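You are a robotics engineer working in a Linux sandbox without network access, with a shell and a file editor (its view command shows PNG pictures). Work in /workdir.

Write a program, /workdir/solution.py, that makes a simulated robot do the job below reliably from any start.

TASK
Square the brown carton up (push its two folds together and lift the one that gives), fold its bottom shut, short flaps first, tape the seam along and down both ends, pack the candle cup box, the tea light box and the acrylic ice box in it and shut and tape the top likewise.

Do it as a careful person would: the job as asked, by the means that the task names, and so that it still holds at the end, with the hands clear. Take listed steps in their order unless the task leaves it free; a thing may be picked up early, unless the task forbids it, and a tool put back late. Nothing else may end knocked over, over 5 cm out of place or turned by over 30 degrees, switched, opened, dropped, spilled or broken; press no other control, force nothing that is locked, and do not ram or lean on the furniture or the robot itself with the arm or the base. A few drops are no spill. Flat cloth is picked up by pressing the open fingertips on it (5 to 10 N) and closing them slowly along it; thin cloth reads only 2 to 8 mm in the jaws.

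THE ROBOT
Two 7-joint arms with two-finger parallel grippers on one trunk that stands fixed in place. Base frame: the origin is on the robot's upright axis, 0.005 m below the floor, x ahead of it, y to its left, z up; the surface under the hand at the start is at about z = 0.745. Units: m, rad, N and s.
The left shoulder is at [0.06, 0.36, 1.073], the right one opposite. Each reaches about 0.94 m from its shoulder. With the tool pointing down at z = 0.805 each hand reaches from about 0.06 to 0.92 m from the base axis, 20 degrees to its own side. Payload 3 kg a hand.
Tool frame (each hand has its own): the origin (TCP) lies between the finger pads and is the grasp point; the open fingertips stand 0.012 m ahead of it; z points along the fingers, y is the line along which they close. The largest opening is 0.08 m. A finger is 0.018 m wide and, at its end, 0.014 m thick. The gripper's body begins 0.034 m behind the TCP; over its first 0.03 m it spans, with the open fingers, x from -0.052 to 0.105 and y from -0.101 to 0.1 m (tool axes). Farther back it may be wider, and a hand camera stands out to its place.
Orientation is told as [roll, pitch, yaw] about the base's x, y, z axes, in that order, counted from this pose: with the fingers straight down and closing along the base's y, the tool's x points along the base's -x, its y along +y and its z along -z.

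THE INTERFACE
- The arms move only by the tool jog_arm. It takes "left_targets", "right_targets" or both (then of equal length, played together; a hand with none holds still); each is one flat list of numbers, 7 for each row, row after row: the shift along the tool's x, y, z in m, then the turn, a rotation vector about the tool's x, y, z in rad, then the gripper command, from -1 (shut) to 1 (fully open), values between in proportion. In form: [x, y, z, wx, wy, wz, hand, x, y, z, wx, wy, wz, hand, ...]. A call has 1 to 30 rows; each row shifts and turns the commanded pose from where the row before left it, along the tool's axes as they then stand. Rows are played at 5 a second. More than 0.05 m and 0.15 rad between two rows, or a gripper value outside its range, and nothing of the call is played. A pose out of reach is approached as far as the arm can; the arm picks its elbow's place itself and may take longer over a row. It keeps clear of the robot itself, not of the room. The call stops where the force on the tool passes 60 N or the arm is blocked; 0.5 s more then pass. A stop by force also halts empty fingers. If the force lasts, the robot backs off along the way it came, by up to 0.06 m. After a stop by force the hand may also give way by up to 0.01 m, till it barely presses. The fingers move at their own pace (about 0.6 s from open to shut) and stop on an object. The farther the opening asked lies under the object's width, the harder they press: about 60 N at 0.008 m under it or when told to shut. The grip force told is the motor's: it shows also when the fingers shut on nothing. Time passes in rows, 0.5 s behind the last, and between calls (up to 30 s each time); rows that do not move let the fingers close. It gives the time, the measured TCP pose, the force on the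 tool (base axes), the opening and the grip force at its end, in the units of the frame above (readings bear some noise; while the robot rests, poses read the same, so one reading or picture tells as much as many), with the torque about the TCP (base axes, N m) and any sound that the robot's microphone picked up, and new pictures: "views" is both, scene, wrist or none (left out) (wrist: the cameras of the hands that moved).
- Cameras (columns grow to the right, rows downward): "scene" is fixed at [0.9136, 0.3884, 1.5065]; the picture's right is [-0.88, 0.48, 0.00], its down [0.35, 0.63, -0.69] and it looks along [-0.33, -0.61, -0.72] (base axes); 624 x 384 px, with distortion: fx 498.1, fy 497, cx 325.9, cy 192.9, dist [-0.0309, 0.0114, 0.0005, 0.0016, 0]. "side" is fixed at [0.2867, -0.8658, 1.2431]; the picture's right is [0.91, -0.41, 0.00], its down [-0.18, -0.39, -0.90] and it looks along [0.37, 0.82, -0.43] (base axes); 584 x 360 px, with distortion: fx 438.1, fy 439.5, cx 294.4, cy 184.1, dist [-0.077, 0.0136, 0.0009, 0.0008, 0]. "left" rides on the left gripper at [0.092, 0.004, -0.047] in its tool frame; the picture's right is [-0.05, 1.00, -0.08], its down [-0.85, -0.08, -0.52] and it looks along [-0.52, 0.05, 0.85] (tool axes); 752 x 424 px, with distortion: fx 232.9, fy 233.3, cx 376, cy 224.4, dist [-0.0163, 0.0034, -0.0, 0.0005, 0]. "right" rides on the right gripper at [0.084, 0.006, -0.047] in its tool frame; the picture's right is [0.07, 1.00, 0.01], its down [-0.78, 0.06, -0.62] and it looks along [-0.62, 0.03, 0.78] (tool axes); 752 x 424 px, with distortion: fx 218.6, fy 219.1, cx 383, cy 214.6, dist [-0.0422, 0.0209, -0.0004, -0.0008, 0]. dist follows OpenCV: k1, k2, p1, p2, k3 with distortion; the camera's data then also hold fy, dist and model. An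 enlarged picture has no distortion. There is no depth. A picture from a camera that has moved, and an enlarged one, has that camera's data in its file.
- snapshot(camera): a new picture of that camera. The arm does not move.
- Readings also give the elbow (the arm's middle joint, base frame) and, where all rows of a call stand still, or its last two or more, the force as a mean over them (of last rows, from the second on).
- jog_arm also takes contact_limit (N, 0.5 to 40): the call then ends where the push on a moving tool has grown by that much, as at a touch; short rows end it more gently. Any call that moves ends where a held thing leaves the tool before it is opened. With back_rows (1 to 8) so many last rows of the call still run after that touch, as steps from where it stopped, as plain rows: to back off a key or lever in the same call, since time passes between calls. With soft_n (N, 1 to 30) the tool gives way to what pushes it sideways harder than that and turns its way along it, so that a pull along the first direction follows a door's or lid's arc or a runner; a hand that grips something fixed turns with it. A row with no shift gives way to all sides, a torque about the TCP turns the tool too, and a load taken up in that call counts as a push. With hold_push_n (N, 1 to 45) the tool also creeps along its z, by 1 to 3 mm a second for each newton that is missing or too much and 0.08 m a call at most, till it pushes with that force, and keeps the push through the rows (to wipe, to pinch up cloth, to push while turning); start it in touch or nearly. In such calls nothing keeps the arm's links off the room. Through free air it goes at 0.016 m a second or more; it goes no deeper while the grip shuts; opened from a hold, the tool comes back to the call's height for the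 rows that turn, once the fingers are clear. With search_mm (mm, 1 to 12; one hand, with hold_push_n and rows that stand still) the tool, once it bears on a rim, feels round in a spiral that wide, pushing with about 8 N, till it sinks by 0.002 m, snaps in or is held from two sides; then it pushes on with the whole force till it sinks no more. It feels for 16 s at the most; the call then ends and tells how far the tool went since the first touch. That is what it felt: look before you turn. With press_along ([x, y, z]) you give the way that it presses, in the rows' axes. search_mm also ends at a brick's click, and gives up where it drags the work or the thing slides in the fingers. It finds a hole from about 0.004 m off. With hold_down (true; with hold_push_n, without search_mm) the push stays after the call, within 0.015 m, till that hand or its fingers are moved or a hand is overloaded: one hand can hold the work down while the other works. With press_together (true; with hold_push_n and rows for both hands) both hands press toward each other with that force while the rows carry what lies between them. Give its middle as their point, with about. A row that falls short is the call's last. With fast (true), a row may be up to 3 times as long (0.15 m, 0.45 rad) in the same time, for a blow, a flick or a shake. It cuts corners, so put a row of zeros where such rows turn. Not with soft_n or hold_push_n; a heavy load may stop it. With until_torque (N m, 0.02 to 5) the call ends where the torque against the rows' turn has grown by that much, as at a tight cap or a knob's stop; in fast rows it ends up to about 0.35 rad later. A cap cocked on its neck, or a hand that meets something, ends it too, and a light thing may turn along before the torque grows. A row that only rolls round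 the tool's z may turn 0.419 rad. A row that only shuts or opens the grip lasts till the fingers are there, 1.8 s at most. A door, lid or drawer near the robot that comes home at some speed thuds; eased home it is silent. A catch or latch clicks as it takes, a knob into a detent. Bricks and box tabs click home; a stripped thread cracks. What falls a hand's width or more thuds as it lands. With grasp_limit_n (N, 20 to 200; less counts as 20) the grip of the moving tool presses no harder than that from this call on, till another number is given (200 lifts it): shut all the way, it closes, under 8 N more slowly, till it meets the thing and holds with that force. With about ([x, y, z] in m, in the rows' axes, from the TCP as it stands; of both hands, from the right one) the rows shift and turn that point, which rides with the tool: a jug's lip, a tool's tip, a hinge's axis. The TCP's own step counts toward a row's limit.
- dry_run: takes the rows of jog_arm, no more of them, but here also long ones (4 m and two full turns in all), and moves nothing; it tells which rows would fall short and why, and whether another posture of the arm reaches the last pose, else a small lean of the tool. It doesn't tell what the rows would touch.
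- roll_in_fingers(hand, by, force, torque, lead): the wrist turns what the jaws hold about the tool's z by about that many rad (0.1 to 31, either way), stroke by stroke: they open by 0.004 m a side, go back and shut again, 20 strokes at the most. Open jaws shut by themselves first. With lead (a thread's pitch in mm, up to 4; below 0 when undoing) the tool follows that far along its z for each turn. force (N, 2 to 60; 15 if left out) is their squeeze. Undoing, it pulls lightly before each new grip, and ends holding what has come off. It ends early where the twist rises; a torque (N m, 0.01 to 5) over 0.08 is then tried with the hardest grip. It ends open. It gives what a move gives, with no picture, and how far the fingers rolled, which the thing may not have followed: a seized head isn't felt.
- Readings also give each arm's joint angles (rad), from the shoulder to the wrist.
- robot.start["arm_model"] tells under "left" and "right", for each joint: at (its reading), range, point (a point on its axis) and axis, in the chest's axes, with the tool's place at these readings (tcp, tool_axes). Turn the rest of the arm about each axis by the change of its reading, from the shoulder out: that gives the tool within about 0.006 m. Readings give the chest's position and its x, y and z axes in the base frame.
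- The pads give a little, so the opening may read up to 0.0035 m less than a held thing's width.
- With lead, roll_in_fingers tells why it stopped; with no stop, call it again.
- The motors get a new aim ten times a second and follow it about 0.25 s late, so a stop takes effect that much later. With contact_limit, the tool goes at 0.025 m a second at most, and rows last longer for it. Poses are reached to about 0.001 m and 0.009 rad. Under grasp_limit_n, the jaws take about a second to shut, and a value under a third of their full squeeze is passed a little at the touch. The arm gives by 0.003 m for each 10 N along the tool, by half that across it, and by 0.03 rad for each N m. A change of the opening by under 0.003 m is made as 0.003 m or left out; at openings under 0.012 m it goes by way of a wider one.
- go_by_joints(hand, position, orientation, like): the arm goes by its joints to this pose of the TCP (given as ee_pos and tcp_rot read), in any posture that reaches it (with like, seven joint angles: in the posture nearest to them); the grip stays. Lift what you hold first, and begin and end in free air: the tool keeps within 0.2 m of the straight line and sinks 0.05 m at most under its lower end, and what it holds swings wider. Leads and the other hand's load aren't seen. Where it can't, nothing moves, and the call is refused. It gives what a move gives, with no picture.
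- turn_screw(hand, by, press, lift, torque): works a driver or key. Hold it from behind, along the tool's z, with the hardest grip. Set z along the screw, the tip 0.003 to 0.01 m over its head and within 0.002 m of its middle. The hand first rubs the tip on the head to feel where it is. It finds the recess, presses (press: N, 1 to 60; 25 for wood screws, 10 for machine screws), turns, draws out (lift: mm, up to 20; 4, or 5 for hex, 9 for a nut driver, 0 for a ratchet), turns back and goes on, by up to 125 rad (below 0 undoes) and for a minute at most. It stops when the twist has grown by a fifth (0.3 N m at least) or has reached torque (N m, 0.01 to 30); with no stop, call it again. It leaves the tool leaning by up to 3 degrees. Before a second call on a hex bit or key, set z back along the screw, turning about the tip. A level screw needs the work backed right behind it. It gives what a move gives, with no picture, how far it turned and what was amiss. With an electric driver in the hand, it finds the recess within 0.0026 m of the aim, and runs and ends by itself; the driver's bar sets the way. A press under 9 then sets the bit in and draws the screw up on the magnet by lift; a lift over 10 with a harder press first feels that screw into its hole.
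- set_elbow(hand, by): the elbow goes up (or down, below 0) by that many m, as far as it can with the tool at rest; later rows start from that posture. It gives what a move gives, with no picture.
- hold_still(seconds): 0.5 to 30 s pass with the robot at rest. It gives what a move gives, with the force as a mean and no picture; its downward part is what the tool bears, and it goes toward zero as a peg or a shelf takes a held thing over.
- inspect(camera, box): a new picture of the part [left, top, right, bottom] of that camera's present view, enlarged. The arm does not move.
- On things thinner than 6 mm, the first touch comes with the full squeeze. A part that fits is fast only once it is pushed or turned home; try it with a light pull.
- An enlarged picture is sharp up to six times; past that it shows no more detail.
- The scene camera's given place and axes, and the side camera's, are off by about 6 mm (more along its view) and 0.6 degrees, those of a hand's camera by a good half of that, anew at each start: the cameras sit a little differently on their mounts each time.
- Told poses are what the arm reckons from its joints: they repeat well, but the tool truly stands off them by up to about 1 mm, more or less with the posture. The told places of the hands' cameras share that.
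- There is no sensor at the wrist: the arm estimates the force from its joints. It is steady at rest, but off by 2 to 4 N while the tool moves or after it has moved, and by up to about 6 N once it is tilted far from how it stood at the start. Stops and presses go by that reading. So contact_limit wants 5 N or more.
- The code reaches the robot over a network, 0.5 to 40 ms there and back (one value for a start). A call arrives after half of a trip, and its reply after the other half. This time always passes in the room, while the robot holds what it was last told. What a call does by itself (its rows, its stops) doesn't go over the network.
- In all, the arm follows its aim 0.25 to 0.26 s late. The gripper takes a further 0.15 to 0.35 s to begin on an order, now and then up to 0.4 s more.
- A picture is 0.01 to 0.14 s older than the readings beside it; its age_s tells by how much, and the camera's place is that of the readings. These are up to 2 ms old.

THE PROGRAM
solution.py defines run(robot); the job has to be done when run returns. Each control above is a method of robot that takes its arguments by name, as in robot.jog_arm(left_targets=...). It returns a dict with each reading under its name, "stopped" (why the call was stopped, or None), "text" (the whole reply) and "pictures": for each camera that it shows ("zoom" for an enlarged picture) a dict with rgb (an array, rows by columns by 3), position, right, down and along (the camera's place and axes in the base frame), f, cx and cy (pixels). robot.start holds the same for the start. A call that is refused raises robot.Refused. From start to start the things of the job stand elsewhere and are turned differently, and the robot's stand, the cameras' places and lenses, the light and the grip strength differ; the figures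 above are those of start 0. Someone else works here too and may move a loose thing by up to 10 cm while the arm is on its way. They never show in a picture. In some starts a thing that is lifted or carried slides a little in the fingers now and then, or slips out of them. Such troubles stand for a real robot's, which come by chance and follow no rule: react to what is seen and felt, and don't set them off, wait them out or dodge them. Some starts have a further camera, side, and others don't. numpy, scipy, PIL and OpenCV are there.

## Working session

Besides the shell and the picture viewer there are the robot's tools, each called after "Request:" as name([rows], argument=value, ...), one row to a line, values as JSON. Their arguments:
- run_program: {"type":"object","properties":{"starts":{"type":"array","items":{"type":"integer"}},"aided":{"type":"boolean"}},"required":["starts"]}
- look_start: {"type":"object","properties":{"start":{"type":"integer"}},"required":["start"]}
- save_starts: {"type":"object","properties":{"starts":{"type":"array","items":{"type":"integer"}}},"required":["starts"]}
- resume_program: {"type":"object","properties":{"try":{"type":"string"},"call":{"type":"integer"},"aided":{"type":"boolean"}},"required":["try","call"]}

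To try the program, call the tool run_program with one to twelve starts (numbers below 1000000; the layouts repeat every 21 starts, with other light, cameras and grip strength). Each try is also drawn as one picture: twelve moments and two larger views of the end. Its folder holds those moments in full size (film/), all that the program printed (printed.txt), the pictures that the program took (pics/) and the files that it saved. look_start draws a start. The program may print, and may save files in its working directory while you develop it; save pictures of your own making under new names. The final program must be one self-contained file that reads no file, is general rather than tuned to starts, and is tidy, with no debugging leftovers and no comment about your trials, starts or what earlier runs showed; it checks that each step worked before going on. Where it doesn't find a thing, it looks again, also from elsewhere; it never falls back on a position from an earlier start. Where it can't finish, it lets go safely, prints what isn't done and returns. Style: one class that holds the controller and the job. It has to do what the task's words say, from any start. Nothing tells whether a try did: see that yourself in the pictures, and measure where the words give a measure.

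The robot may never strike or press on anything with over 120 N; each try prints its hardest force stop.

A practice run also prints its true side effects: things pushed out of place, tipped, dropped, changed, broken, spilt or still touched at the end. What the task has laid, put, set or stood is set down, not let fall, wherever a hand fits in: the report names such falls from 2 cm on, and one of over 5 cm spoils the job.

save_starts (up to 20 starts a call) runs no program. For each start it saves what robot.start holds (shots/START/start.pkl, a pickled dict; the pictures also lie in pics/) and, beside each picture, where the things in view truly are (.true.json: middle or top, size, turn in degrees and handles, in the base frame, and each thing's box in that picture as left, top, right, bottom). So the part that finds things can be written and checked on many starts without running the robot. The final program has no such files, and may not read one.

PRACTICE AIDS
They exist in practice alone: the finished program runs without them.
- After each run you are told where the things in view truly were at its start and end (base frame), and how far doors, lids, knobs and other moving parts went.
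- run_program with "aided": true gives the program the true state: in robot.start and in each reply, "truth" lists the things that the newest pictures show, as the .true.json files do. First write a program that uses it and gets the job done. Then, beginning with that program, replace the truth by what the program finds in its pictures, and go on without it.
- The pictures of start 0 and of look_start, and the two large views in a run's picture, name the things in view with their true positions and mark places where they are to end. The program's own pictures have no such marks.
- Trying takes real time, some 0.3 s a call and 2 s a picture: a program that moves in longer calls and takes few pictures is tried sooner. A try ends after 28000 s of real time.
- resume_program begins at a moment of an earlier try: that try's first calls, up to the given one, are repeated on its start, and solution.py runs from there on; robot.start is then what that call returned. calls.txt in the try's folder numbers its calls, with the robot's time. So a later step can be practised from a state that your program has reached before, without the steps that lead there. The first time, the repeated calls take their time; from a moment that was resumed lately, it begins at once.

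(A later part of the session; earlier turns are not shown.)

```bash
cd /workdir && cat src/a_poses.py src/b_motion.py src/c_look.py src/d_plan.py
```

```text
# ---------------------------------------------------------------------- poses of the hands

def opening(carton, angle, press, prop_lean, lift_lean):
    """Both hands at the folds of the lying carton: one props the fold on the table, the other lifts the one that gives."""
    along, edge = heading(carton.yaw), FINGERTIP[3]
    prop, lifter = HANDS if along[1] < 0 else HANDS[::-1]
    low = carton.middle - along * LENGTH / 2
    high = carton.middle + along * LENGTH / 2 + slant(along, 90 - angle) * WIDTH
    prop_axes, lift_axes = lean(-along, prop_lean), lean(along, lift_lean)
    height = 0.0155 * sin(prop_lean) + 0.0025 * cos(prop_lean) + 0.0004 - BOARD
    steep = angle > 50
    inward = press / 2 + steep * (height * cos(angle) - BOARD) / sin(angle)
    return {prop: (low + UP * height + along * inward - prop_axes @ edge, prop_axes, jaws(0.04)),
            lifter: (high - unit(high - low) * press / 2 + steep * (UP * 0.003 - along * 0.002) - lift_axes @ edge, lift_axes, jaws(0.04))}


def raising(carton):
    """A hand on the bottom flap of the lying carton's uppermost wall."""
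    along, bottom = heading(carton.yaw), heading(carton.yaw - 90)
    hinge = carton.middle + slant(along, 90 - carton.angle) * WIDTH + bottom * LONG_HINGE
    return {"right" if along[1] < 0 else "left": (hinge + slant(bottom, 45) * 0.056, frame(-slant(bottom, 45), along), OPEN)}


def sides(carton, long):
    """The outward direction of the long or the short wall that faces each hand."""
    out = heading(carton.yaw + 90 + (0 if long else carton.angle))
    toward = out if long else heading(carton.yaw)
    return {hand: out * np.sign((out @ toward) * toward[1]) * SIDE[hand] for hand in HANDS}


def hinge_of(carton, out):
    """The middle of the upper hinge of the wall that faces `out`."""
    along, across = heading(carton.yaw), heading(carton.yaw + carton.angle)
    if abs(out @ along) < 0.1:
        return carton.middle + across * np.sign(out @ across) * WIDTH / 2 + UP * LONG_HINGE
    return carton.middle + along * np.sign(out @ along) * LENGTH / 2 + UP * SHORT_HINGE


def held_flaps(carton, long):
    """For each hand its flap: the hinge, the outward direction and the side of the hand's camera."""
    return {hand: (hinge_of(carton, out), out, np.cross(UP, out) * SIDE[hand]) for hand, out in sides(carton, long).items()}


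def on_flap(hinge, out, camera, splay, tilt=None):
    """A hand that holds a flap which is splayed outward by so many degrees."""
    return hinge + slant(out, splay) * 0.05, frame(-slant(out, splay if tilt is None else tilt), camera)


def bending(flaps, splay, lift):
    return {hand: raised(on_flap(*flap, splay), lift) for hand, flap in flaps.items()}


def swivelling(carton, goal, by):
    """The carton's near flap at steps along a turn and a slide to a goal."""
    out = min((heading(carton.yaw + wall + side) for wall in (0, carton.angle) for side in (90, -90)), key=first)
    flaps = []
    for step in between(carton, changed(carton, middle=goal, yaw=carton.yaw + by)):
        turned = turn(UP, step.yaw - carton.yaw) @ out
        flaps.append((hinge_of(step, turned), turned, np.cross(turned, UP)))
    return flaps


def pushing(carton, out, fold, radius, tilt):
    """A hand whose fingertips touch a flap, folded inward by `fold`, at `radius` from its hinge."""
    axes, normal = lean(out, tilt), slant(out, 90 - fold)
    tip = min(FINGERTIP @ axes.T, key=lambda point: point @ normal)
    return hinge_of(carton, out) + slant(out, -fold) * radius + normal * BOARD - tip, axes, jaws(0.07)


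def holding_shorts(carton, height):
    """The right hand with its open fingertips over both short flaps, so high over their shut place."""
    out = sides(carton, True)["right"]
    return carton.middle + out * 0.03 + UP * (SHORT_HINGE + BOARD + 0.012 + height), frame(-UP, out), OPEN


def clasping(carton, lift, turned, squeeze):
    """Both hands with their fingertips on the long walls of the carton, which is lifted and turned end over end."""
    outs, poses = sides(carton, True), {}
    for hand, out in outs.items():
        axes = turn(outs["left"], turned) @ lean(out, 77 + 26 * turned / 180)
        spot = carton.middle + UP * (lift - 0.009) + out * (WIDTH / 2 + BOARD - squeeze)
        poses[hand] = touching(spot, out, axes), axes, OPEN
    return poses


def seam(carton):
    """The direction of the seam, away from the robot."""
    return heading(wrap(carton.yaw, 180))


def rolling(carton, along, up, slope):
    """The tape gun with its roller at a place of the carton's section along the seam."""
    ahead = seam(carton)
    axes = frame(np.cross(ahead, UP), -slant(ahead, slope))
    return changed(thing("tape gun", carton.middle + ahead * along + UP * up - axes @ ROLLER), frame=axes)


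def grips(item, pitch=0):
    """The ways, (hand, pose), to grip the tape gun by its handle or a box across its width."""
    along = heading(item.yaw)
    if item.name == "tape gun":
        return [("right", (item.middle + UP * 0.001, frame(-UP, -along), jaws(0.055)))]
    _, width, height = BOXES[item.name]
    poses = [(item.middle + UP * (height / 2 - 0.015) + slant(way, pitch) * 0.012, frame(-slant(way, pitch), -way),
              jaws(width + 0.016)) for way in (along, -along)]
    return [(hand, pose) for pose in poses for hand in HANDS]


def presses(item):
    """The ways, (hand, pose), to set fingertips on a thing's top. On the tape gun it is the edge of one pad."""
    if item.name == "tape gun":
        roll = item.middle + axes_of(item) @ ROLL_TOP
        out = unit((roll - shoulder("right")) * [1, 1, 0])
        tools = [frame(-slant(out, -tilt), np.cross(out, UP)) for tilt in (20, 27, 34)]
        return [("right", (roll - out * 0.04 - axes @ [0, -0.025, 0.012], axes, jaws(0.05))) for axes in tools]
    if item.name == "carton":
        spot, yaws, grip = item.middle + heading(item.yaw) * 0.05 + UP * 0.008, range(0, 360, 45), OPEN
    else:
        spot, yaws, grip = item.middle + UP * BOXES[item.name][2] / 2, (90, 270), jaws(BOXES[item.name][0] - 0.045)
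    return [(hand, (spot + UP * 0.012, frame(-UP, heading(item.yaw + yaw)), grip)) for yaw in yaws for hand in HANDS]


def carried(pose, item, goal):
    """Where a hand's pose on a thing comes to when the thing is brought to a goal."""
    spin = axes_of(goal) @ axes_of(item).T
    return (goal.middle + spin @ (pose[0] - item.middle), spin @ pose[1], *pose[2:])


def room(hand, pose, blocks):
    """How much a pose has to spare, in the arm's reach and round the hand."""
    return np.minimum(ARM * (1 - strain(hand, *pose[:2])), clearance(hand_points(*pose), blocks))


def reach_to_spare(stages, shifts):
    """How much reach the arms have to spare through all stages, for each shift of these."""
    return ARM * (1 - np.max([strain(hand, pose[0] + shifts, pose[1]) for stage in stages for hand, pose in stage.items()], axis=0))


def taken_up(stages, items):
    """Points, about a centimetre apart, over the hands at all stages and over the things."""
    points = np.concatenate([hand_points(*pose) for stage in stages for pose in stage.values()] + [*map(outline, items)])
    return points[np.unique(np.round(points / 0.01), axis=0, return_index=True)[1]]


def risk(*margins):
    """Grows steeply as any of the margins shrinks, and passes 1 before one is used up."""
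    return sum(np.exp(-margin / 0.012) for margin in margins)
class CartonJob:
    """Drives the two arms through the whole job."""

    def __init__(self, robot):
        self.robot = robot
        self.reading = robot.start
        self.aim = {hand: self.pose(hand) for hand in HANDS}
        self.grip = {hand: OPEN for hand in HANDS}
        self.wound = {hand: 0.0 for hand in HANDS}
        self.mounts = {hand: SimpleNamespace(error=np.zeros(6)) for hand in HANDS}
        self.table, self.table_edges = TABLE, []
        self.carton = self.gun = self.leaflet = None
        self.boxes = []
        self.work = self.gun_home = self.load = self.roller = None
        self.holding_down = False

    # ------------------------------------------------------------------ moving

    def pose(self, hand):
        axes = Rotation.from_euler("xyz", self.reading[hand + "_tcp_rot"]).as_matrix() @ DOWN
        return np.array(self.reading[hand + "_ee_pos"]), axes

    def force(self, hand):
        return np.array(self.reading[hand + "_ft_force"])

    def gap(self, hand):
        return self.reading[hand + "_finger_gap"]

    def rows(self, goals, speed, spin):
        """Divides the ways through the goals, (position, axes, grip) for each hand, into rows."""
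        now = {hand: (*self.aim[hand], self.grip[hand]) for hand in goals}
        rows = {hand: [] for hand in goals}
        for stage in zip(*goals.values()):
            legs, count = {}, 1
            for hand, goal in zip(goals, stage):
                start = now[hand]
                goal = tuple(goal) + (None,) * (3 - len(goal))
                end = now[hand] = tuple(a if b is None else b for a, b in zip(start, goal))
                first = swing_and_roll(hand, *start[:2], self.wound[hand])
                last = swing_and_roll(hand, *end[:2], first[3])
                self.wound[hand] = last[3]
                angle = np.linalg.norm((last - first)[:3]) + abs(last[3] - first[3])
                count = max(count, int(np.ceil(max(np.linalg.norm(end[0] - start[0]) / speed, angle / spin) / 0.2)))
                legs[hand] = start[0], end[0], first, last, end[2]
            for hand, (here, there, first, last, grip) in legs.items():
                for share in np.arange(1, count + 1) / count:
                    angles = first + (last - first) * share
                    axes = Rotation.from_rotvec(angles[:3]) * Rotation.from_rotvec(UP * angles[3])
                    rows[hand].append((here + (there - here) * share, axes.as_matrix() @ DOWN, grip))
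        return rows

    def targets(self, hand, rows):
        position, axes = self.aim[hand]
        numbers = []
        for there, to_axes, grip in rows:
            numbers += [*axes.T @ (there - position), *Rotation.from_matrix(axes.T @ to_axes).as_rotvec(), grip]
            position, axes = there, to_axes
        return [float(number) for number in numbers]

    def follow(self, goals, speed=0.22, spin=0.7, **options):
        """Moves the hands through their goals. Returns False where a touch ended the move."""
        rows = self.rows(goals, speed, spin)
        for first in range(0, len(next(iter(rows.values()))), 30):
            part = {hand: rows[hand][first:first + 30] for hand in rows}
            targets = {hand + "_targets": self.targets(hand, part[hand]) for hand in part}
            self.reading = self.robot.jog_arm(**targets, **options)
            stopped, short = self.reading["stopped"], "out of reach" in self.reading["text"]
            for hand in part:
                self.aim[hand] = self.pose(hand) if stopped or short else part[hand][-1][:2]
                self.grip[hand] = part[hand][-1][2]
            if stopped and "contact_limit" in options:
                return False
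            require(not stopped and not short, stopped or "a pose was out of reach")
        return True

    def move(self, *stages, **options):
        """Moves the hands together through stages, each a goal for every hand."""
        return self.follow({hand: [stage[hand] for stage in stages] for hand in stages[0]}, **options)

    def shift(self, hands, by, **options):
        return self.move({hand: (self.aim[hand][0] + by,) for hand in hands}, **options)

    def withdraw(self, hands, distance, speed=0.1):
        self.move({hand: back_from(self.aim[hand], distance) for hand in hands}, speed=speed)

    def settle(self, hands=HANDS, grip=None, **options):
        """Lets the hands rest, so that their forces read true, and sets their fingers."""
        self.follow({hand: [(None, None, grip)] * 3 for hand in hands}, **options)

    def wait(self, seconds):
        self.reading = self.robot.hold_still(seconds=seconds)

    def above(self, hand, position, axes):
        """A place over all things on the table, as nearly above a pose as the arm reaches."""
        position = np.r_[position[:2], max(position[2], self.table + 0.32)]
        while np.linalg.norm(wrist(hand, position, axes)) > 0.97 * ARM:
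            position = position + unit((shoulder(hand) - position) * [1, 1, 0]) * 0.005
        return position

    def travel(self, goals):
        """Goes up, over and down to goals in free air. What the hands then lack is made up in the next move."""
        self.follow({hand: [(self.above(hand, *self.aim[hand]),), (self.above(hand, *goal[:2]), *goal[1:]), goal, goal]
                     for hand, goal in goals.items()})
        self.aim.update({hand: self.pose(hand) for hand in goals})

    def home(self, *hands):
        """Brings hands aside, and unwinds an arm whose shoulder has twisted on the way."""
        goals = {hand: (np.array([0.47, 0.4 * SIDE[hand] - 0.08, self.table + 0.33]), DOWN) for hand in hands}
        if any(np.linalg.norm(self.aim[hand][0] - goals[hand][0]) > 0.02 for hand in hands):
            self.travel(goals)
        for hand in hands:
            if abs(self.reading[hand + "_joint angles"][2]) > 0.6:
                self.reading = self.robot.go_by_joints(hand=hand, position=self.aim[hand][0].tolist(),
                                                       orientation=[0, 0, 0], like=REST)
                self.aim[hand] = self.pose(hand)

    def make_way(self, hand):
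        if not self.holding_down:
            self.home(OTHER[hand])

    # ------------------------------------------------------------------ looking

    def look(self, hands=HANDS):
        self.settle(hands, views="wrist")
        return [view_of(self.reading["pictures"][hand], self.mounts[hand]) for hand in hands]

    def look_round(self, offset):
        views = []
        for x, y, z, inward, tilt in SURVEY:
            self.move({hand: (offset + [x, y * SIDE[hand], z], lean(-heading(-inward * SIDE[hand]), tilt), OPEN)
                       for hand in HANDS})
            views += self.look()
        self.home(*HANDS)
        return views

    def make_out(self, views):
        """Finds the things of the job anywhere ahead. Returns the names of those that do not show."""
        middle = np.array([0.65, -0.05, 0.0])
        self.boxes = [thing(name, middle + UP * (TABLE + size[2] / 2)) for name, size in BOXES.items()]
        support = {box.name: locate(views, box, 0.55, np.arange(0, 180, 6), height=0.012) for box in self.boxes}
        self.table = np.median([box.middle[2] - BOXES[box.name][2] / 2 for box in self.boxes])
        self.gun = thing("tape gun", middle + UP * (self.table + 0.029))
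        self.carton = thing("carton", middle + UP * (self.table + BOARD), lying=True, angle=FLAT, folds=np.zeros(4), lower_fold=0)
        support.update({item.name: locate(views, item, 0.6, np.arange(-180, 180, 3)) for item in (self.gun, self.carton)})
        return [name for name in support if support[name] < 0.27]

    def survey(self):
        """Finds the things, the table's height and edges, and how the hands' cameras truly sit."""
        for offset in (Y * -0.06, X * 0.03 - Y * 0.15):
            views = self.look_round(offset)
            missing = self.make_out(views)
            if not missing:
                break
        require(not missing, "not to be seen: " + ", ".join(missing))
        things = [*self.boxes, self.gun, self.carton]
        rise = self.touch_table(things) - self.table
        self.table += rise
        for item in things:
            item.middle = item.middle + UP * rise
        errors = [(mount, "error", step) for mount in self.mounts.values() for step in np.diag([0.003] * 3 + [0.006] * 3)]
        fit(views, things, errors + [knob for item in things for knob in knobs_of(item)])
        self.leaflet = thing("leaflet", [0.8, -0.05, self.table])
        if locate(views, self.leaflet, 0.5, np.arange(-180, 20, 2), tries=10) < 0.45:
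            self.leaflet = None
        self.table_edges = table_edges(views, self.table, np.array([item.middle for item in [*things, self.leaflet] if item]))
        self.gun_home = changed(self.gun)

    def touch_table(self, things):
        """Feels for the table's height at a bare spot among the things."""
        blocks = blocks_of(things)
        spots = np.random.default_rng(0).dirichlet([0.5] * len(things), 300) @ [item.middle for item in things]
        spots[:, 2] = self.table + 0.012
        ways = [(hand, spot, lean(heading(yaw), 0)) for spot in spots for hand in HANDS for yaw in (135, 180, 225)]
        hand, spot, axes = max(ways, key=lambda way: min(clearance(hand_points(*way[1:], SHUT)[:12], blocks), 0.04,
                                                         0.97 - strain(*way)) - 0.03 * way[1][0])
        self.travel({hand: (spot + UP * 0.025, axes, jaws(0.014))})
        require(not self.move({hand: (spot - UP * 0.02,)}, speed=0.012, contact_limit=6), "the table is not where it seems")
        height = self.pose(hand)[0][2] - 0.0123
        self.home(hand)
        return height

    def vantage(self, hand, target, swing):
        """A pose from which a hand's camera has a clear view of a place."""
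        out = heading(bearing(shoulder(hand) - target) - swing * SIDE[hand])
        for away in (0.2, 0.14, 0.08, 0.02):
            pose = np.r_[(target + out * away)[:2], self.table + 0.33], lean(out, 150 * away - 15), OPEN
            if pose[0][0] > 0.3 and strain(hand, *pose[:2]) < 0.97:
                break
        return pose

    def find(self, item):
        """Looks where a thing is now, from a second place if need be. Returns the views that show it."""
        hands = sorted(HANDS, key=lambda hand: np.linalg.norm(shoulder(hand) - item.middle))
        if item is not self.carton or item.lying:
            hands.pop()
            self.make_way(*hands)
        for swing in (15, 45):
            self.travel({hand: self.vantage(hand, item.middle, swing) for hand in hands})
            views = self.look(hands)
            seen = changed(item)
            support = locate(views, seen, 0.14, item.yaw + np.arange(-90, 90, 3))
            self.log("found", seen, support)
            if support > 0.35:
                vars(item).update(vars(seen))
                return views
        raise RuntimeError("the %s is not to be seen" % item.name)

    def approach(self, item, goals):
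        """Travels to poses close by a thing, and makes sure that it has not been moved meanwhile."""
        self.travel(goals)
        views, there, elsewhere = self.look(list(goals)), changed(item), changed(item)
        support = fit(views, [there], knobs_of(there))
        gain = locate(views, elsewhere, 0.12, item.yaw + np.arange(-30, 31, 3)) - support
        seen = elsewhere if gain > 0.12 else there
        self.log("approach", item, there, elsewhere, gain, support)
        require(near(seen, item, 0.008, 6), "the %s has been moved" % item.name)

    def find_carton(self):
        """Looks at the standing carton, and at how far each of its upper flaps is folded."""
        views = self.find(self.carton)
        for flap in np.eye(4)[[1, 3, 0, 2]]:
            trials = [changed(self.carton, folds=self.carton.folds * (1 - flap) + flap * fold) for fold in range(-60, 101, 20)]
            self.carton.folds = max([changed(self.carton)] + trials,
                                    key=lambda trial: fit(views, [trial], [(trial, "folds", flap * 8)])).folds
        fit(views, [self.carton], knobs_of(self.carton))
        self.log("carton", views)

    # ------------------------------------------------------------------ planning

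    def on_table(self, points):
        """How far each point lies inside the table's edges."""
        return np.min([1 + 0 * points @ X] + [offset - points @ normal for normal, offset in self.table_edges], axis=0)

    def standing(self, place, yaw, shut, folds=0.0):
        """The squared carton as it would stand on its flaps' tips or on its shut bottom."""
        middle = np.r_[place[:2], self.table + (TO_SHUT_FACE if shut else TO_FLAP_TIPS)]
        return thing("carton", middle, yaw, lying=False, angle=90.0, folds=np.full(4, folds), lower_fold=90 * shut)

    def work_at(self, yaw, long):
        """The hands' outermost stages round a carton at the origin, and the room that this work takes up."""
        stages, items = [], []
        for shut in (False, True):
            carton = self.standing(np.zeros(2), yaw, shut, -55.0 * shut)
            stages += [{hand: back_from(pushing(carton, out, *UNDER), 0.05) for hand, out in sides(carton, long).items()}]
            stages += [{"left": on_flap(*flap, 12)} for flap in swivelling(carton, carton.middle, -90)[::3]]
            items += [changed(carton, yaw=yaw + by) for by in (0, 30, 60)]
            if long:
                guns = [rolling(carton, *place) for place in TAPE_CORNERS]
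                stages += [{"right": (gun.middle, gun.frame @ DOWN)} for gun in guns]
                items += guns
            if shut:
                stages += [bending(held_flaps(carton, long), *stage) for stage in ((107, 0.08), (55, 0))]
            elif long:
                stages += [clasping(carton, *stage) for stage in ((0, 0, -0.03), (0.06, 60, 0), (0.06, 120, 0), (-0.048, 180, -0.03))]
        return stages, taken_up(stages, items)

    def plan_work(self):
        """Chooses where the carton is to stand, and its yaws for work on the long and on the short flaps."""
        places, options = level_grid(X * 0.56, 10, 0.016).reshape(-1, 3), {True: [], False: []}
        for long, yaw in ((True, 0), (True, 5), (True, 10), (False, -100), (False, -90), (False, -80)):
            stages, points = self.work_at(yaw, long)
            leaflet, gun = (clearance(points + places[:, None], blocks_of([item])) for item in (self.leaflet, self.gun))
            cost = risk(reach_to_spare(stages, places), leaflet, self.on_table(places) - 0.11) + 0.1 * risk(gun.clip(0))
            options[long].append((cost + 0.004 * abs(wrap(yaw, 90)) + 0.5 * length(places - X * 0.56), yaw, points))
        best = sum(np.min([*map(first, choices)], axis=0) for choices in options.values()).argmin()
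        long, short = (min(choices, key=lambda choice: choice[0][best]) for choices in options.values())
        self.work = SimpleNamespace(place=places[best], yaws={True: long[1], False: short[1]},
                                    points=np.concatenate([long[2], short[2]]) + places[best])
        self.log("work", long[0][best], short[0][best])

    def plan_opening(self):
        """Chooses where the flat carton is to be opened. Returns it there, and the room that squaring it up takes."""
        flat, fixed, options = self.carton, blocks_of([self.leaflet, self.gun]), []
        shifts = level_grid(self.work.place - flat.middle * [1, 1, 0], 10, 0.02).reshape(-1, 3)
        for by in range(-100, 101, 10):
            turned = changed(flat, yaw=flat.yaw + by)
            stages = [opening(turned, *stage) for stage in OPENING[::3]] + [raising(changed(turned, angle=35))]
            points, ends = taken_up(stages, [turned]), flat.middle + heading(turned.yaw) * [[-0.095], [0.2]]
            cost = risk(reach_to_spare(stages, shifts) - 0.01, clearance(points + shifts[:, None], fixed),
                        self.on_table(flat.middle + shifts) - 0.08, self.on_table(ends + shifts[:, None]).min(axis=1) - 0.03)
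            options += [(effort, changed(turned, middle=flat.middle + shift), points + shift)
                        for effort, shift in zip(cost + 0.7 * length(shifts) + 0.001 * abs(by), shifts) if effort < 3]
        least = min(clearance(outline(flat), fixed), 0.01) - 0.003
        standing = [self.standing(self.work.place, yaw, True) for yaw in range(0, 180, 15)]
        for _, goal, points in sorted(options, key=first):
            if clearance(taken_up([], between(flat, goal)), fixed) > least:
                return goal, np.concatenate([points, taken_up([], between(flat, goal) + standing)])
        raise RuntimeError("there is no room to open the carton")

    def others(self, item):
        return [other for other in (self.leaflet, self.gun, self.carton, *self.boxes) if other and other.name != item.name]

    def free_grips(self, item):
        return [way for way in grips(item) if room(*way, blocks_of(self.others(item))) > 0.002]

    def free_spot(self, item, busy):
        """The thing at a place where it is good to grip: one clear of the busy points if it can be lifted from where it
        is, else one that it can slide to."""
        ways, others, options = self.free_grips(item), self.others(item), []
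        solid, loose = blocks_of(others), blocks_of([other for other in others if other.name in (*BOXES, "tape gun")])
        splayed = blocks_of([self.standing(self.work.place, self.work.yaws[False], True, -55.0)])
        least = min(clearance(outline(item), solid), 0.006) - 0.002
        shifts = level_grid(0 * X, *((40, 0.015) if ways else (30, 0.01))).reshape(-1, 3)
        shifts = shifts[(self.on_table(item.middle + shifts) > 0) & (length((item.middle + shifts)[:, :2]) < 1)]
        now, later = (points[points[:, 2] < self.table + 0.08] - shifts[:, None] for points in (busy, self.work.points))
        for by in range(-90, 91, 30) if ways else [0]:
            turned = changed(item, yaw=item.yaw + by)
            rim, own = outline(turned) + shifts[:, None], blocks_of([turned])
            poses = [(hand, carried(pose, item, turned)) for hand, pose in ways or grips(item)]
            grip, later_grip = (np.max([room(hand, (pose[0] + shifts, *pose[1:]), blocks) for hand, pose in poses], axis=0)
                                for blocks in (solid, splayed))
            cost = risk(grip - 0.003, self.on_table(rim).min(axis=1) + (0.05 if item is self.gun else 0.01))
            if ways:
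                cost += risk(clearance(now, own) - 0.012, clearance(rim, solid) - 0.005, clearance(rim, loose) - 0.03)
            else:
                cost += np.any([clearance(rim - shifts[:, None] * share, solid) < least for share in np.arange(0, 1, 0.1)], axis=0)
            moved_again = np.minimum(clearance(later, own), later_grip) < 0.015
            cost = np.where(cost < 1, cost + 0.5 * length(shifts) + 0.0003 * abs(by) + 0.3 * moved_again, np.inf)
            options.append((cost.min(), changed(turned, middle=item.middle + shifts[cost.argmin()])))
        require(min(map(first, options)) < np.inf, "there is no room for the " + item.name)
        return min(options, key=first)[1]
```

```bash
cd /workdir && cat src/e_handle.py src/f_open.py src/g_flaps.py
```

```text
    # ------------------------------------------------------------------ handling things

    def slide(self, item, goal):
        """Presses fingertips on a thing and draws it over the table to a goal."""
        steps = between(item, goal)
        hand, pose = min(presses(item), key=lambda way: max(0.9, *(strain(way[0], *carried(way[1], item, step)[:2])
                                                                   for step in steps)))
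        self.make_way(hand)
        self.approach(item, {hand: raised(pose, 0.07)})
        self.move({hand: raised(pose, 0.006)}, speed=0.08)
        require(not self.move({hand: raised(pose, -0.012)}, speed=0.012, contact_limit=6),
                "the fingers do not meet the " + item.name)
        pressed = raised(self.pose(hand), -0.0025)
        self.follow({hand: [carried(pressed, item, step) for step in steps[:1] + steps]}, speed=0.06, spin=0.4)
        self.log("slid")
        self.shift([hand], UP * 0.04, speed=0.1)
        item.middle, item.yaw = goal.middle, goal.yaw
        self.find(item)

    def take(self, item, goals, pitch=0):
        """Grips a thing in the way that suits both its place and one of its goals, and lifts it. Returns that goal."""
        blocks = blocks_of(self.others(item))

        def cost(way):
            ends = way[1], carried(way[1], item, way[2])
            return sum(strain(way[0], *end[:2]) ** 8 - 200 * min(room(way[0], end, blocks), 0.005) for end in ends)

        hand, pose, goal = min([(*way, goal) for way in grips(item, pitch) for goal in goals], key=cost)
        self.make_way(hand)
        self.approach(item, {hand: raised(pose, 0.09)})
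        self.move({hand: raised(pose, 0.04)}, speed=0.1)
        require(self.move({hand: pose}, speed=0.05, contact_limit=8), "the fingers met something beside the " + item.name)
        self.settle([hand], SHUT, grasp_limit_n=200 if item is self.gun else 20)
        self.settle([hand])
        position, axes = self.pose(hand)
        offset = axes.T @ (item.middle - position) * [1, 0, 1]
        self.load = SimpleNamespace(hand=hand, item=item, offset=offset, axes=pose[1].T @ axes_of(item))
        self.shift([hand], UP * 0.06, speed=0.08)
        self.check_load()
        return goal

    def load_width(self):
        return HANDLE if self.load.item is self.gun else BOXES[self.load.item.name][1]

    def check_load(self):
        require(abs(self.gap(self.load.hand) - self.load_width()) < 0.005, "the %s is not in the fingers" % self.load.item.name)

    def look_at_load(self):
        """Sees how the held thing sits between the fingers."""
        load, views = self.load, self.look([self.load.hand])
        self.check_load()
        position, axes = self.pose(load.hand)
        seen = changed(load.item, middle=position + axes @ load.offset, frame=axes @ load.axes, yaw=0.0)
        knobs = [(seen, "middle", seen.frame[:, axis] * 0.004) for axis in (0, 2)] + [(seen, "pitch", 5.0)]
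        support = fit(views, [seen], knobs, span=40)
        self.log("load", seen, support)
        if support > 0.35:
            load.offset, load.axes = axes.T @ (seen.middle - position), axes.T @ axes_of(seen)

    def holding(self, goal):
        """The pose of the hand that brings the held thing to a goal."""
        axes = axes_of(goal) @ self.load.axes.T
        return goal.middle - axes @ self.load.offset, axes

    def set_down(self, goal, over=0.02):
        """Lowers the held thing to a goal, feeling its way from so high over it, and lets it go."""
        hand, item = self.load.hand, self.load.item
        self.travel({hand: raised(self.holding(goal), over + 0.04)})
        self.look_at_load()
        pose = self.holding(goal)
        self.move({hand: raised(pose, over + 0.03)}, {hand: raised(pose, over)}, speed=0.08)
        self.move({hand: raised(pose, -0.002)}, speed=0.05, contact_limit=7)
        self.log("lowered", self.pose(hand)[0] - pose[0])
        self.check_load()
        require(self.pose(hand)[0][2] - pose[0][2] < 0.008, "the %s does not go down" % item.name)
        self.settle([hand], jaws(self.load_width() + 0.009), grasp_limit_n=200)
        item.middle, item.yaw, self.load = goal.middle, goal.yaw, None
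        self.withdraw([hand], 0.035, speed=0.05)
        self.shift([hand], UP * over)

    def bring(self, item, goal):
        if self.free_grips(item) and self.free_grips(goal):
            self.set_down(self.take(item, [goal]))
        else:
            self.slide(item, goal)

    def clear_away(self, item, busy):
        """Brings a thing out of the busy points' way and to where it can be gripped."""
        self.find(item)
        for _ in range(4):
            if self.free_grips(item) and clearance(busy, blocks_of([item])) > 0.01:
                return
            self.bring(item, self.free_spot(item, busy))
        raise RuntimeError("the %s stays in the way" % item.name)

    def make_room(self, busy):
        items = [item for item in self.boxes if clearance(busy, blocks_of([item])) < 0.012]
        while items:
            items.sort(key=lambda item: not self.free_grips(item))
            self.clear_away(items.pop(0), busy)

    def make_room_to_open(self):
        self.plan_work()
        self.work.flat, busy = self.plan_opening()
        self.make_room(busy)
        if clearance(self.work.place[None] + UP * self.gun.middle[2], blocks_of([self.gun])) < 0.15:
            self.clear_away(self.gun, busy)

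    def make_room_to_tape(self):
        self.clear_away(self.gun, self.work.points)
        self.make_room(self.work.points)

    def put_gun_back(self):
        self.find(self.gun)
        if not near(self.gun, self.gun_home, 0.02, 12):
            self.bring(self.gun, self.gun_home)
        require(near(self.gun, self.gun_home, 0.035, 22), "the tape gun is not in its place")

    # ------------------------------------------------------------------ squaring the carton up

    def lay_out(self):
        """Draws the flat carton to where both hands get at its folds."""
        self.find(self.carton)
        for _ in range(4):
            if near(self.carton, self.work.flat, 0.012, 5):
                return
            self.slide(self.carton, self.work.flat)
        raise RuntimeError("the carton does not slide")

    def open_up(self):
        """Pushes the carton's two folds together and lifts the one that gives."""
        stages = [opening(self.carton, *stage) for stage in OPENING]
        self.approach(self.carton, {hand: raised(pose, 0.08) for hand, pose in stages[0].items()})
        self.move({hand: raised(pose, 0.006) for hand, pose in stages[0].items()}, speed=0.08)
        self.settle()
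        self.aim = {hand: self.pose(hand) for hand in HANDS}
        self.move(*stages[:2], speed=0.03)
        self.log("at folds")
        self.move(*stages[2:3], speed=0.015)
        self.log("pressed")
        self.move(*stages[3:4], speed=0.015)
        self.log("6")
        self.move(*stages[4:], speed=0.04, spin=0.25)
        self.log("opened")
        self.wait(SETTING)
        self.move(*stages[:5:-1], *(opening(self.carton, angle, -0.004, 12, 25) for angle in (35, 25)), speed=0.04, spin=0.25)
        self.move({hand: (position + axes[:, 0] * 0.02 + UP * 0.04,) for hand, (position, axes) in self.aim.items()}, speed=0.1)
        self.carton.angle = 35.0
        self.find(self.carton)
        require(self.carton.angle > 15, "the carton stays flat")

    def stand_up(self):
        """Lifts the half open carton by a bottom flap, and stands it on its top flaps."""
        carton = self.carton
        (hand, pose), = raising(carton).items()
        self.make_way(hand)
        self.approach(carton, {hand: raised(back_from(pose, 0.06), 0.05)})
        self.follow({hand: [(pose[0] + heading(carton.yaw - 90) * 0.04 - UP * 0.012,), raised(pose, -0.012), pose]}, speed=0.1)
        self.shut_on_flaps([hand])
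        goal = self.standing(self.work.place, carton.yaw + wrap(self.work.yaws[False] - carton.yaw, 180), False)
        goal.angle, out = carton.angle, heading(goal.yaw + 90)
        position = hinge_of(goal, out) + UP * 0.056
        self.follow({hand: [(np.r_[pose[0][:2], position[2] + 0.025], turn(heading(carton.yaw), -60) @ pose[1]),
                            (position + UP * 0.025, frame(-slant(out, 15), heading(goal.yaw)))]}, speed=0.1)
        self.log("hanging")
        self.move({hand: (position, frame(-slant(out, 5), heading(goal.yaw)))}, speed=0.04)
        vars(carton).update(vars(goal))
        self.let_go([hand])
        self.find_carton()

    def shear(self):
        """Works the carton past square by its short flaps, so that it springs back to square."""
        carton = self.carton
        goal = self.standing(self.work.place, carton.yaw + wrap(self.work.yaws[False] - carton.yaw, 180), False)
        beyond = 135 if carton.angle < 90 else 70
        self.pinch(held_flaps(carton, False), 0, 10)
        self.move(bending(held_flaps(carton, False), 25, 0.03), speed=0.1)
        for start, end, seconds in ((carton.angle, beyond, SETTING), (beyond, 90, 0.5)):
            states = [changed(goal, angle=angle) for angle in np.linspace(start, end, 12)]
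            self.move(*(bending(held_flaps(state, False), 25, 0.03) for state in states), speed=0.1, spin=0.45)
            self.wait(seconds)
        self.move(bending(held_flaps(goal, False), 12, 0.001), speed=0.05)
        vars(carton).update(vars(goal))
        self.let_go(HANDS)
        self.find_carton()
        require(abs(carton.angle - 90) < 3, "the carton does not stay square")
    # ------------------------------------------------------------------ flaps

    def shut_on_flaps(self, hands):
        self.settle(hands, SHUT)
        self.settle(hands)
        require(all(0.0012 < self.gap(hand) < 0.006 for hand in hands), "a flap is not in the fingers")

    def pinch(self, flaps, splay, tilt):
        """Takes hold of flaps that are splayed so far, and brings them to the hands' tilt."""
        poses = {hand: (*on_flap(*flap, splay, tilt), jaws(0.06)) for hand, flap in flaps.items()}
        self.approach(self.carton, {hand: back_from(pose, 0.07) for hand, pose in poses.items()})
        self.move(poses, speed=0.08)
        self.move({hand: (*on_flap(*flap, tilt), jaws(0.02)) for hand, flap in flaps.items()}, speed=0.05)
        self.shut_on_flaps(flaps)

    def let_go(self, hands):
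        self.settle(hands, jaws(0.04))
        self.withdraw(hands, 0.06)

    def splay(self, long):
        """Bends two opposite flaps outward till they stay there."""
        flaps = held_flaps(self.carton, long)
        self.pinch(flaps, 0, 35 if long else 22)
        stages = (45, 0), (60, 0.01), (75, 0.03), (90, 0.05), (107, 0.08), (90, 0.06), (70, 0.03), (55, 0.01), (55, 0.001)
        self.move(*(bending(flaps, *stage) for stage in stages), speed=0.1, spin=0.5)
        self.carton.folds[int(long)::2] = -52
        self.let_go(HANDS)
        self.find_carton()
        require(max(self.carton.folds[int(long)::2]) < -25, "the flaps do not stay out")

    def swivel(self, long):
        """Turns the carton by its near flap till its long or its short walls face the hands."""
        carton = self.carton
        by = wrap(self.work.yaws[long] - carton.yaw + 60, 180) - 60
        goal = changed(carton, middle=self.work.place + UP * carton.middle[2], yaw=carton.yaw + by)
        flaps = swivelling(carton, goal.middle, by)
        self.make_way("left")
        self.pinch({"left": flaps[0]}, -carton.folds[round((bearing(flaps[0][1]) - carton.yaw) / 90) % 4], 12)
        self.move(*(bending({"left": flap}, 12, 0.001) for flap in flaps), speed=0.08, spin=0.5)
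        vars(carton).update(vars(goal))
        self.let_go(["left"])
        self.find_carton()
        require(near(carton, goal, 0.02, 6), "the carton does not follow")

    def reach_under(self, outs):
        """Brings hands to the outside of flaps, however far these are splayed."""
        poses = {hand: pushing(self.carton, out, *UNDER) for hand, out in outs.items()}
        self.approach(self.carton, {hand: back_from(pose, 0.05) for hand, pose in poses.items()})
        self.move(poses, speed=0.1)

    def push(self, outs, stages):
        self.follow({hand: [pushing(self.carton, out, *stage) for stage in stages] for hand, out in outs.items()}, speed=0.04)

    def fold_short_flaps(self, packed):
        """Folds the short flaps in, as far past shut as there is room, and holds them till their creases have set.
        The pads meet the flaps squarely: slanted, they slip, and the open carton buckles sideways."""
        outs = sides(self.carton, False)
        self.reach_under(outs)
        self.push(outs, [(-25, 0.05, 84), (0, 0.05, 84), (15, 0.048, 74), (30, 0.04, 62), (45, 0.032, 57), (60, 0.024, 57),
                         (90, 0.02, 57), (105, 0.019, 57)] + [(130, 0.019, 55)] * (not packed))
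        self.log("shorts pushed")
        self.wait(SETTING)
        self.push(outs, [(90, 0.02, 57), (50, 0.022, 57)])
        self.carton.folds[::2] = 55 if packed else 65
        self.withdraw(HANDS, 0.06)
        self.find_carton()
        require(min(self.carton.folds[::2]) > 40, "a short flap stands up")

    def fold_long_flaps(self, packed):
        """Folds the long flaps in; the right hand holds the short ones down till the first lies on them."""
        carton, outs = self.carton, sides(self.carton, True)
        depth = -0.005 if packed else -0.03
        self.make_way("right")
        self.approach(carton, {"right": holding_shorts(carton, 0.07)})
        self.move({"right": holding_shorts(carton, depth)}, speed=0.05)
        carton.folds[::2] = 95 if packed else 115
        self.reach_under({"left": outs["left"]})
        stages = [((-30, 0.055, 46), depth), ((0, 0.058, 40), depth), ((20, 0.055, 40), depth), ((33, 0.052, 41), depth),
                  ((45, 0.05, 43), max(depth, -0.012)), ((70, 0.042, 44), -0.005), ((92, 0.035, 44), -0.005), ((98, 0.035, 44), -0.005)]
        self.move(*({"left": pushing(carton, outs["left"], *stage), "right": holding_shorts(carton, height)}
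                    for stage, height in stages), speed=0.04)
        self.log("left long")
        self.move({"right": holding_shorts(carton, 0.12)}, speed=0.1)
        self.travel({"right": back_from(pushing(carton, outs["right"], *UNDER), 0.05)})
        self.push({"right": outs["right"]}, [UNDER, (-30, 0.055, 44), (0, 0.058, 36), (20, 0.055, 36), (45, 0.048, 38),
                                             (70, 0.04, 38), (93, 0.035, 38), (98, 0.035, 38)])
        self.log("right long")
        self.wait(SETTING)
        self.push(outs, [(fold, 0.037, 42) for fold in (80, 65, 45, 35)])
        carton.folds[:] = 65, 45, 65, 45
        self.withdraw(HANDS, 0.06)
        self.find_carton()
        require(min(carton.folds[1::2]) > 28, "a long flap stands up")

    def turn_over(self):
        """Clasps the carton between the fingertips of both hands and turns it onto its shut bottom."""
        carton = changed(self.carton)
        self.approach(self.carton, {hand: raised(pose, 0.12) for hand, pose in clasping(carton, 0, 0, -0.03).items()})
        self.move(clasping(carton, 0, 0, -0.03))
        self.settle()
        self.aim = {hand: self.pose(hand) for hand in HANDS}
        free = self.force("left") - self.force("right")
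        self.move(clasping(carton, 0, 0, SQUEEZE), speed=0.04)
        self.move(clasping(carton, 0.06, 0, SQUEEZE), speed=0.07)
        self.log("clasped", (self.force("left") - self.force("right") - free) @ sides(carton, True)["left"])
        require((self.force("left") - self.force("right") - free) @ sides(carton, True)["left"] > 5, "the carton is not clasped")
        self.move(*(clasping(carton, 0.06, turned, SQUEEZE) for turned in range(6, 181, 6)),
                  clasping(carton, -0.035, 180, SQUEEZE), speed=0.07)
        self.move(clasping(carton, -0.05, 180, SQUEEZE), speed=0.025, contact_limit=8)
        self.log("turned")
        vars(self.carton).update(vars(self.standing(carton.middle, carton.yaw, True)))
        self.move(clasping(carton, -0.047, 180, -0.03), speed=0.06)
        self.move(clasping(carton, 0.17, 180, -0.06))
        self.find_carton()

    def pack_box(self, box, offset, roll, height):
        """Sets a box crosswise into the carton, `offset` from its middle; a rolled hand dips deeper into the opening."""
        self.clear_away(box, np.zeros((0, 3)))
        along = heading(wrap(self.carton.yaw - 90, 180) + 90)
        middle = np.r_[(self.carton.middle + along * offset)[:2], self.table + height]
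        goals = [changed(box, middle=middle, yaw=bearing(along) + by, frame=turn(np.cross(along, UP), roll)) for by in (90, -90)]
        self.set_down(self.take(box, goals, 12 if roll else 0), over=0.095 if roll else 0.06)
        self.find_carton()
```

```bash
cd /workdir && cat src/h_tape.py src/j_job.py; cat dev/sub.py; ls runs/059_start0 runs/059_start0/film | head -80
```

```text
    # ------------------------------------------------------------------ tape

    def hold_down(self, along, axes, opening, depth):
        """Presses the left fingertips on the long flaps, so that they lie shut."""
        pose = touching(self.carton.middle + seam(self.carton) * along + UP * TO_SHUT_FACE, UP, axes), axes, jaws(opening)
        self.travel({"left": raised(pose, 0.07)})
        self.move({"left": raised(pose, 0.005)}, speed=0.05)
        self.move({"left": raised(pose, -depth)}, speed=0.02)
        self.holding_down = True
        self.log("holding")

    def roll(self, *places, speed=0.04):
        """Brings the gun's roller through places: along the seam, over the carton's middle, and the gun's slope."""
        way = []
        for place in places:
            count = int(abs(place[2] - self.roller[2]) / 5) + 1
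            way += [self.holding(rolling(self.carton, *step)) for step in np.linspace(self.roller, place, count + 1)[1:]]
            self.roller = np.array(place)
        self.follow({"right": way + way[-1:] * 2}, speed=speed, spin=0.45)
        self.log("roll")

    def roller_place(self):
        position, axes = self.pose("right")
        offset = position + axes @ (self.load.offset + self.load.axes @ ROLLER) - self.carton.middle
        return np.array([offset @ seam(self.carton), offset[2]])

    def give(self, normal, slope):
        """How far the roller yields to 1 N from a surface whose normal is given in the section."""
        lever = np.cross(rolling(self.carton, 0, 0, slope).frame @ ROLLER, seam(self.carton) * normal[0] + UP * normal[1])
        return 0.00015 + 0.03 * lever @ lever

    def feel(self, place, normal):
        """Presses the roller on a surface expected at `place`. Returns by how much that stands out farther."""
        direction = seam(self.carton) * normal[0] + UP * normal[1]
        step = np.r_[normal, 0] * self.give(normal, place[2]) * ROLLING_FORCE
        free = self.force("right") @ direction
        for attempt in range(1, 7):
            self.roll(place - step * attempt, speed=0.02)
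            if self.force("right") @ direction - free > 0.6 * ROLLING_FORCE:
                return (self.roller_place() - place[:2]) @ normal
        raise RuntimeError("the roller does not meet the carton")

    def tape_far_end(self):
        self.roll((0.118, 0.007, 10))
        far = 0.1085 + self.feel((0.1085, 0.007, 10), (1, 0))
        pressed = far - ROLLING_FORCE * self.give((1, 0), 10)
        self.roll((pressed, 0.048, 10))
        self.roll((pressed, 0.066, 10), (far - 0.018, 0.069, 10))
        return far

    def tape_seam(self, far):
        """Rolls along the seam, while the left hand changes from its near end to its far one."""
        left = sides(self.carton, True)["left"]
        top = 0.0638 + self.feel((far - 0.02, 0.0638, 10), (0, 1))
        places = [(along, top - 1.2 * ROLLING_FORCE * self.give((0, 1), slope), slope)
                  for along, slope in ((0.06, 10), (-0.005, 10), (-0.025, -5), (-0.045, -18), (-0.065, -32), (-0.085, -45))]
        self.roll(*places[:2])
        self.shift(["left"], UP * 0.06, speed=0.1)
        self.move({"left": (self.aim["left"][0] + left * 0.2 + UP * 0.03, lean(left, 15), jaws(0.028))})
        self.roll(*places[2:])
        self.hold_down(0.06, lean(left, 15), 0.028, 0.005)

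    def tape_near_end(self):
        """Rolls down the near wall and tips the gun till its blade cuts the tape."""
        self.roll((-0.097, 0.061, -52), (-0.117, 0.064, -62), (-0.117, 0.041, -65), speed=0.025)
        pressed = -0.1085 - self.feel((-0.1085, 0.041, -65), (-1, 0)) + ROLLING_FORCE * self.give((-1, 0), -65)
        self.roll((pressed, 0.005, -65))
        for slope in range(-54, -11, 6):
            self.roll((pressed, 0.005, slope))
            if "snap" in self.reading["text"]:
                break
        self.roll((-0.13, 0.01, slope))

    def tape(self):
        """Lays one strip up the far end, along the seam and down the near end."""
        carton = self.carton
        self.make_way("left")
        self.hold_down(-0.07, lean(-seam(carton), 20), 0.074, 0.007)
        self.travel({"right": self.vantage("right", carton.middle, 60)})
        carton.folds[:] = 90
        self.log("held", fit(self.look(), [carton], knobs_of(carton)[:5]))
        self.find(self.gun)
        self.take(self.gun, [self.gun])
        self.home("right")
        self.look_at_load()
        self.roller = 0.14, 0.007, 10
        aside = np.array([0.6, -0.3, self.table + 0.36]), self.holding(rolling(carton, 0, 0, -70))[1]
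        self.follow({"right": [aside, self.holding(rolling(carton, 0.14, 0.12, 10)), self.holding(rolling(carton, *self.roller))]})
        self.settle(["right"])
        self.aim["right"] = self.pose("right")
        self.tape_seam(self.tape_far_end())
        self.tape_near_end()
        self.holding_down = False
        self.shift(["left"], UP * 0.08, speed=0.1)
        self.home("left")
        self.roll((-0.13, 0.15, -10), speed=0.15)
        self.move({"right": aside})
        self.home("right")
        self.set_down(changed(self.gun))
        self.find_carton()
        require(min(carton.folds[1::2]) > 80, "the tape does not hold the flaps")

    # ------------------------------------------------------------------ the job

    def recover(self):
        """Lets go, sets down what is held and brings the hands clear."""
        self.aim, self.holding_down = {hand: self.pose(hand) for hand in HANDS}, False
        load = self.load
        if load and self.gap(load.hand) < 0.01:
            load.item.middle, self.load = np.r_[self.aim[load.hand][0][:2], load.item.middle[2]], None
        free = [hand for hand in HANDS if not self.load or hand != load.hand]
        self.settle(free, OPEN)
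        self.withdraw(free, 0.03)
        self.home(*free)
        if self.load:
            self.home(load.hand)
            self.set_down(changed(load.item))
            self.home(load.hand)

    def insist(self, step, *arguments):
        """Takes a step; where that fails, lets go, looks again and takes it anew."""
        for tries_left in (2, 1, 0):
            try:
                return step(*arguments)
            except (RuntimeError, self.robot.Refused) as trouble:
                print("Trouble:", trouble)
                self.log("trouble")
                self.recover()
                if not tries_left:
                    raise
                if self.work:
                    self.find(self.carton) if self.carton.lying else self.find_carton()

    def pack(self, name, *how):
        self.pack_box(next(box for box in self.boxes if box.name == name), *how)

    def parts(self):
        return [
            ("finding the things and making room", [(self.survey,), (self.make_room_to_open,)]),
            ("squaring the carton up", [(self.lay_out,), (self.open_up,), (self.stand_up,), (self.shear,)]),
            ("folding the bottom shut", [(self.fold_short_flaps, False), (self.swivel, True), (self.fold_long_flaps, False)]),
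            ("taping the bottom", [(self.make_room_to_tape,), (self.tape,)]),
            ("turning the carton over", [(self.turn_over,), (self.splay, True), (self.swivel, False), (self.splay, False)]),
            ("packing the candle cup box", [(self.pack, "candle cup box", 0.0365, 15, 0.042)]),
            ("packing the tea light box", [(self.pack, "tea light box", -0.0365, -15, 0.043)]),
            ("packing the acrylic ice box", [(self.pack, "acrylic ice box", 0.025, 0, 0.0705)]),
            ("folding the top shut", [(self.fold_short_flaps, True), (self.swivel, True), (self.fold_long_flaps, True)]),
            ("taping the top", [(self.tape,)]),
            ("putting the tape gun back", [(self.put_gun_back,), (self.home, *HANDS)]),
        ]

    def run(self):
        parts = self.parts()
        try:
            while parts:
                for step in parts[0][1]:
                    self.insist(*step)
                parts.pop(0)
            print("The carton is packed, shut and taped.")
        except (RuntimeError, self.robot.Refused) as trouble:
            print("Stopped (%s). Not done: %s." % (trouble, "; ".join(name for name, _ in parts)))


def sub(f,*pairs):
    f='/workdir/'+f; s=open(f).read()
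    for a,b in pairs:
        assert a in s,(f,a); s=s.replace(a,b)
    open(f,'w').write(s)
def cut(f,a,b,new):
    f='/workdir/'+f; s=open(f).read(); i=s.index(a); k=s.index(b,i) if b else len(s)
    open(f,'w').write(s[:i]+new+s[k:])
runs/059_start0:
calls.txt
film
film.png
log.txt
look_126.pkl
look_135.pkl
look_138.pkl
look_147.pkl
look_150.pkl
look_153.pkl
look_167.pkl
look_170.pkl
look_174.pkl
look_177.pkl
look_184.pkl
look_199.pkl
look_203.pkl
look_205.pkl
look_212.pkl
look_248.pkl
look_257.pkl
look_259.pkl
look_274.pkl
look_276.pkl
look_285.pkl
look_288.pkl
look_298.pkl
look_300.pkl
look_309.pkl
look_313.pkl
look_315.pkl
look_322.pkl
look_331.pkl
look_334.pkl
look_336.pkl
look_344.pkl
look_353.pkl
look_356.pkl
look_359.pkl
look_366.pkl
look_375.pkl
look_377.pkl
look_386.pkl
look_389.pkl
look_398.pkl
look_401.pkl
look_404.pkl
look_418.pkl
look_427.pkl
look_431.pkl
look_433.pkl
look_440.pkl
look_476.pkl
look_485.pkl
pics
printed.txt
solution.py
state_135.pkl
state_147.pkl
state_167.pkl
state_191.pkl
state_257.pkl
state_274.pkl
state_285.pkl
state_298.pkl
state_309.pkl
state_331.pkl
state_353.pkl
state_375.pkl
state_386.pkl
state_398.pkl
state_418.pkl

runs/059_start0/film:
00_289s.png
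01_344s.png
02_404s.png
03_451s.png
04_528s.png
```

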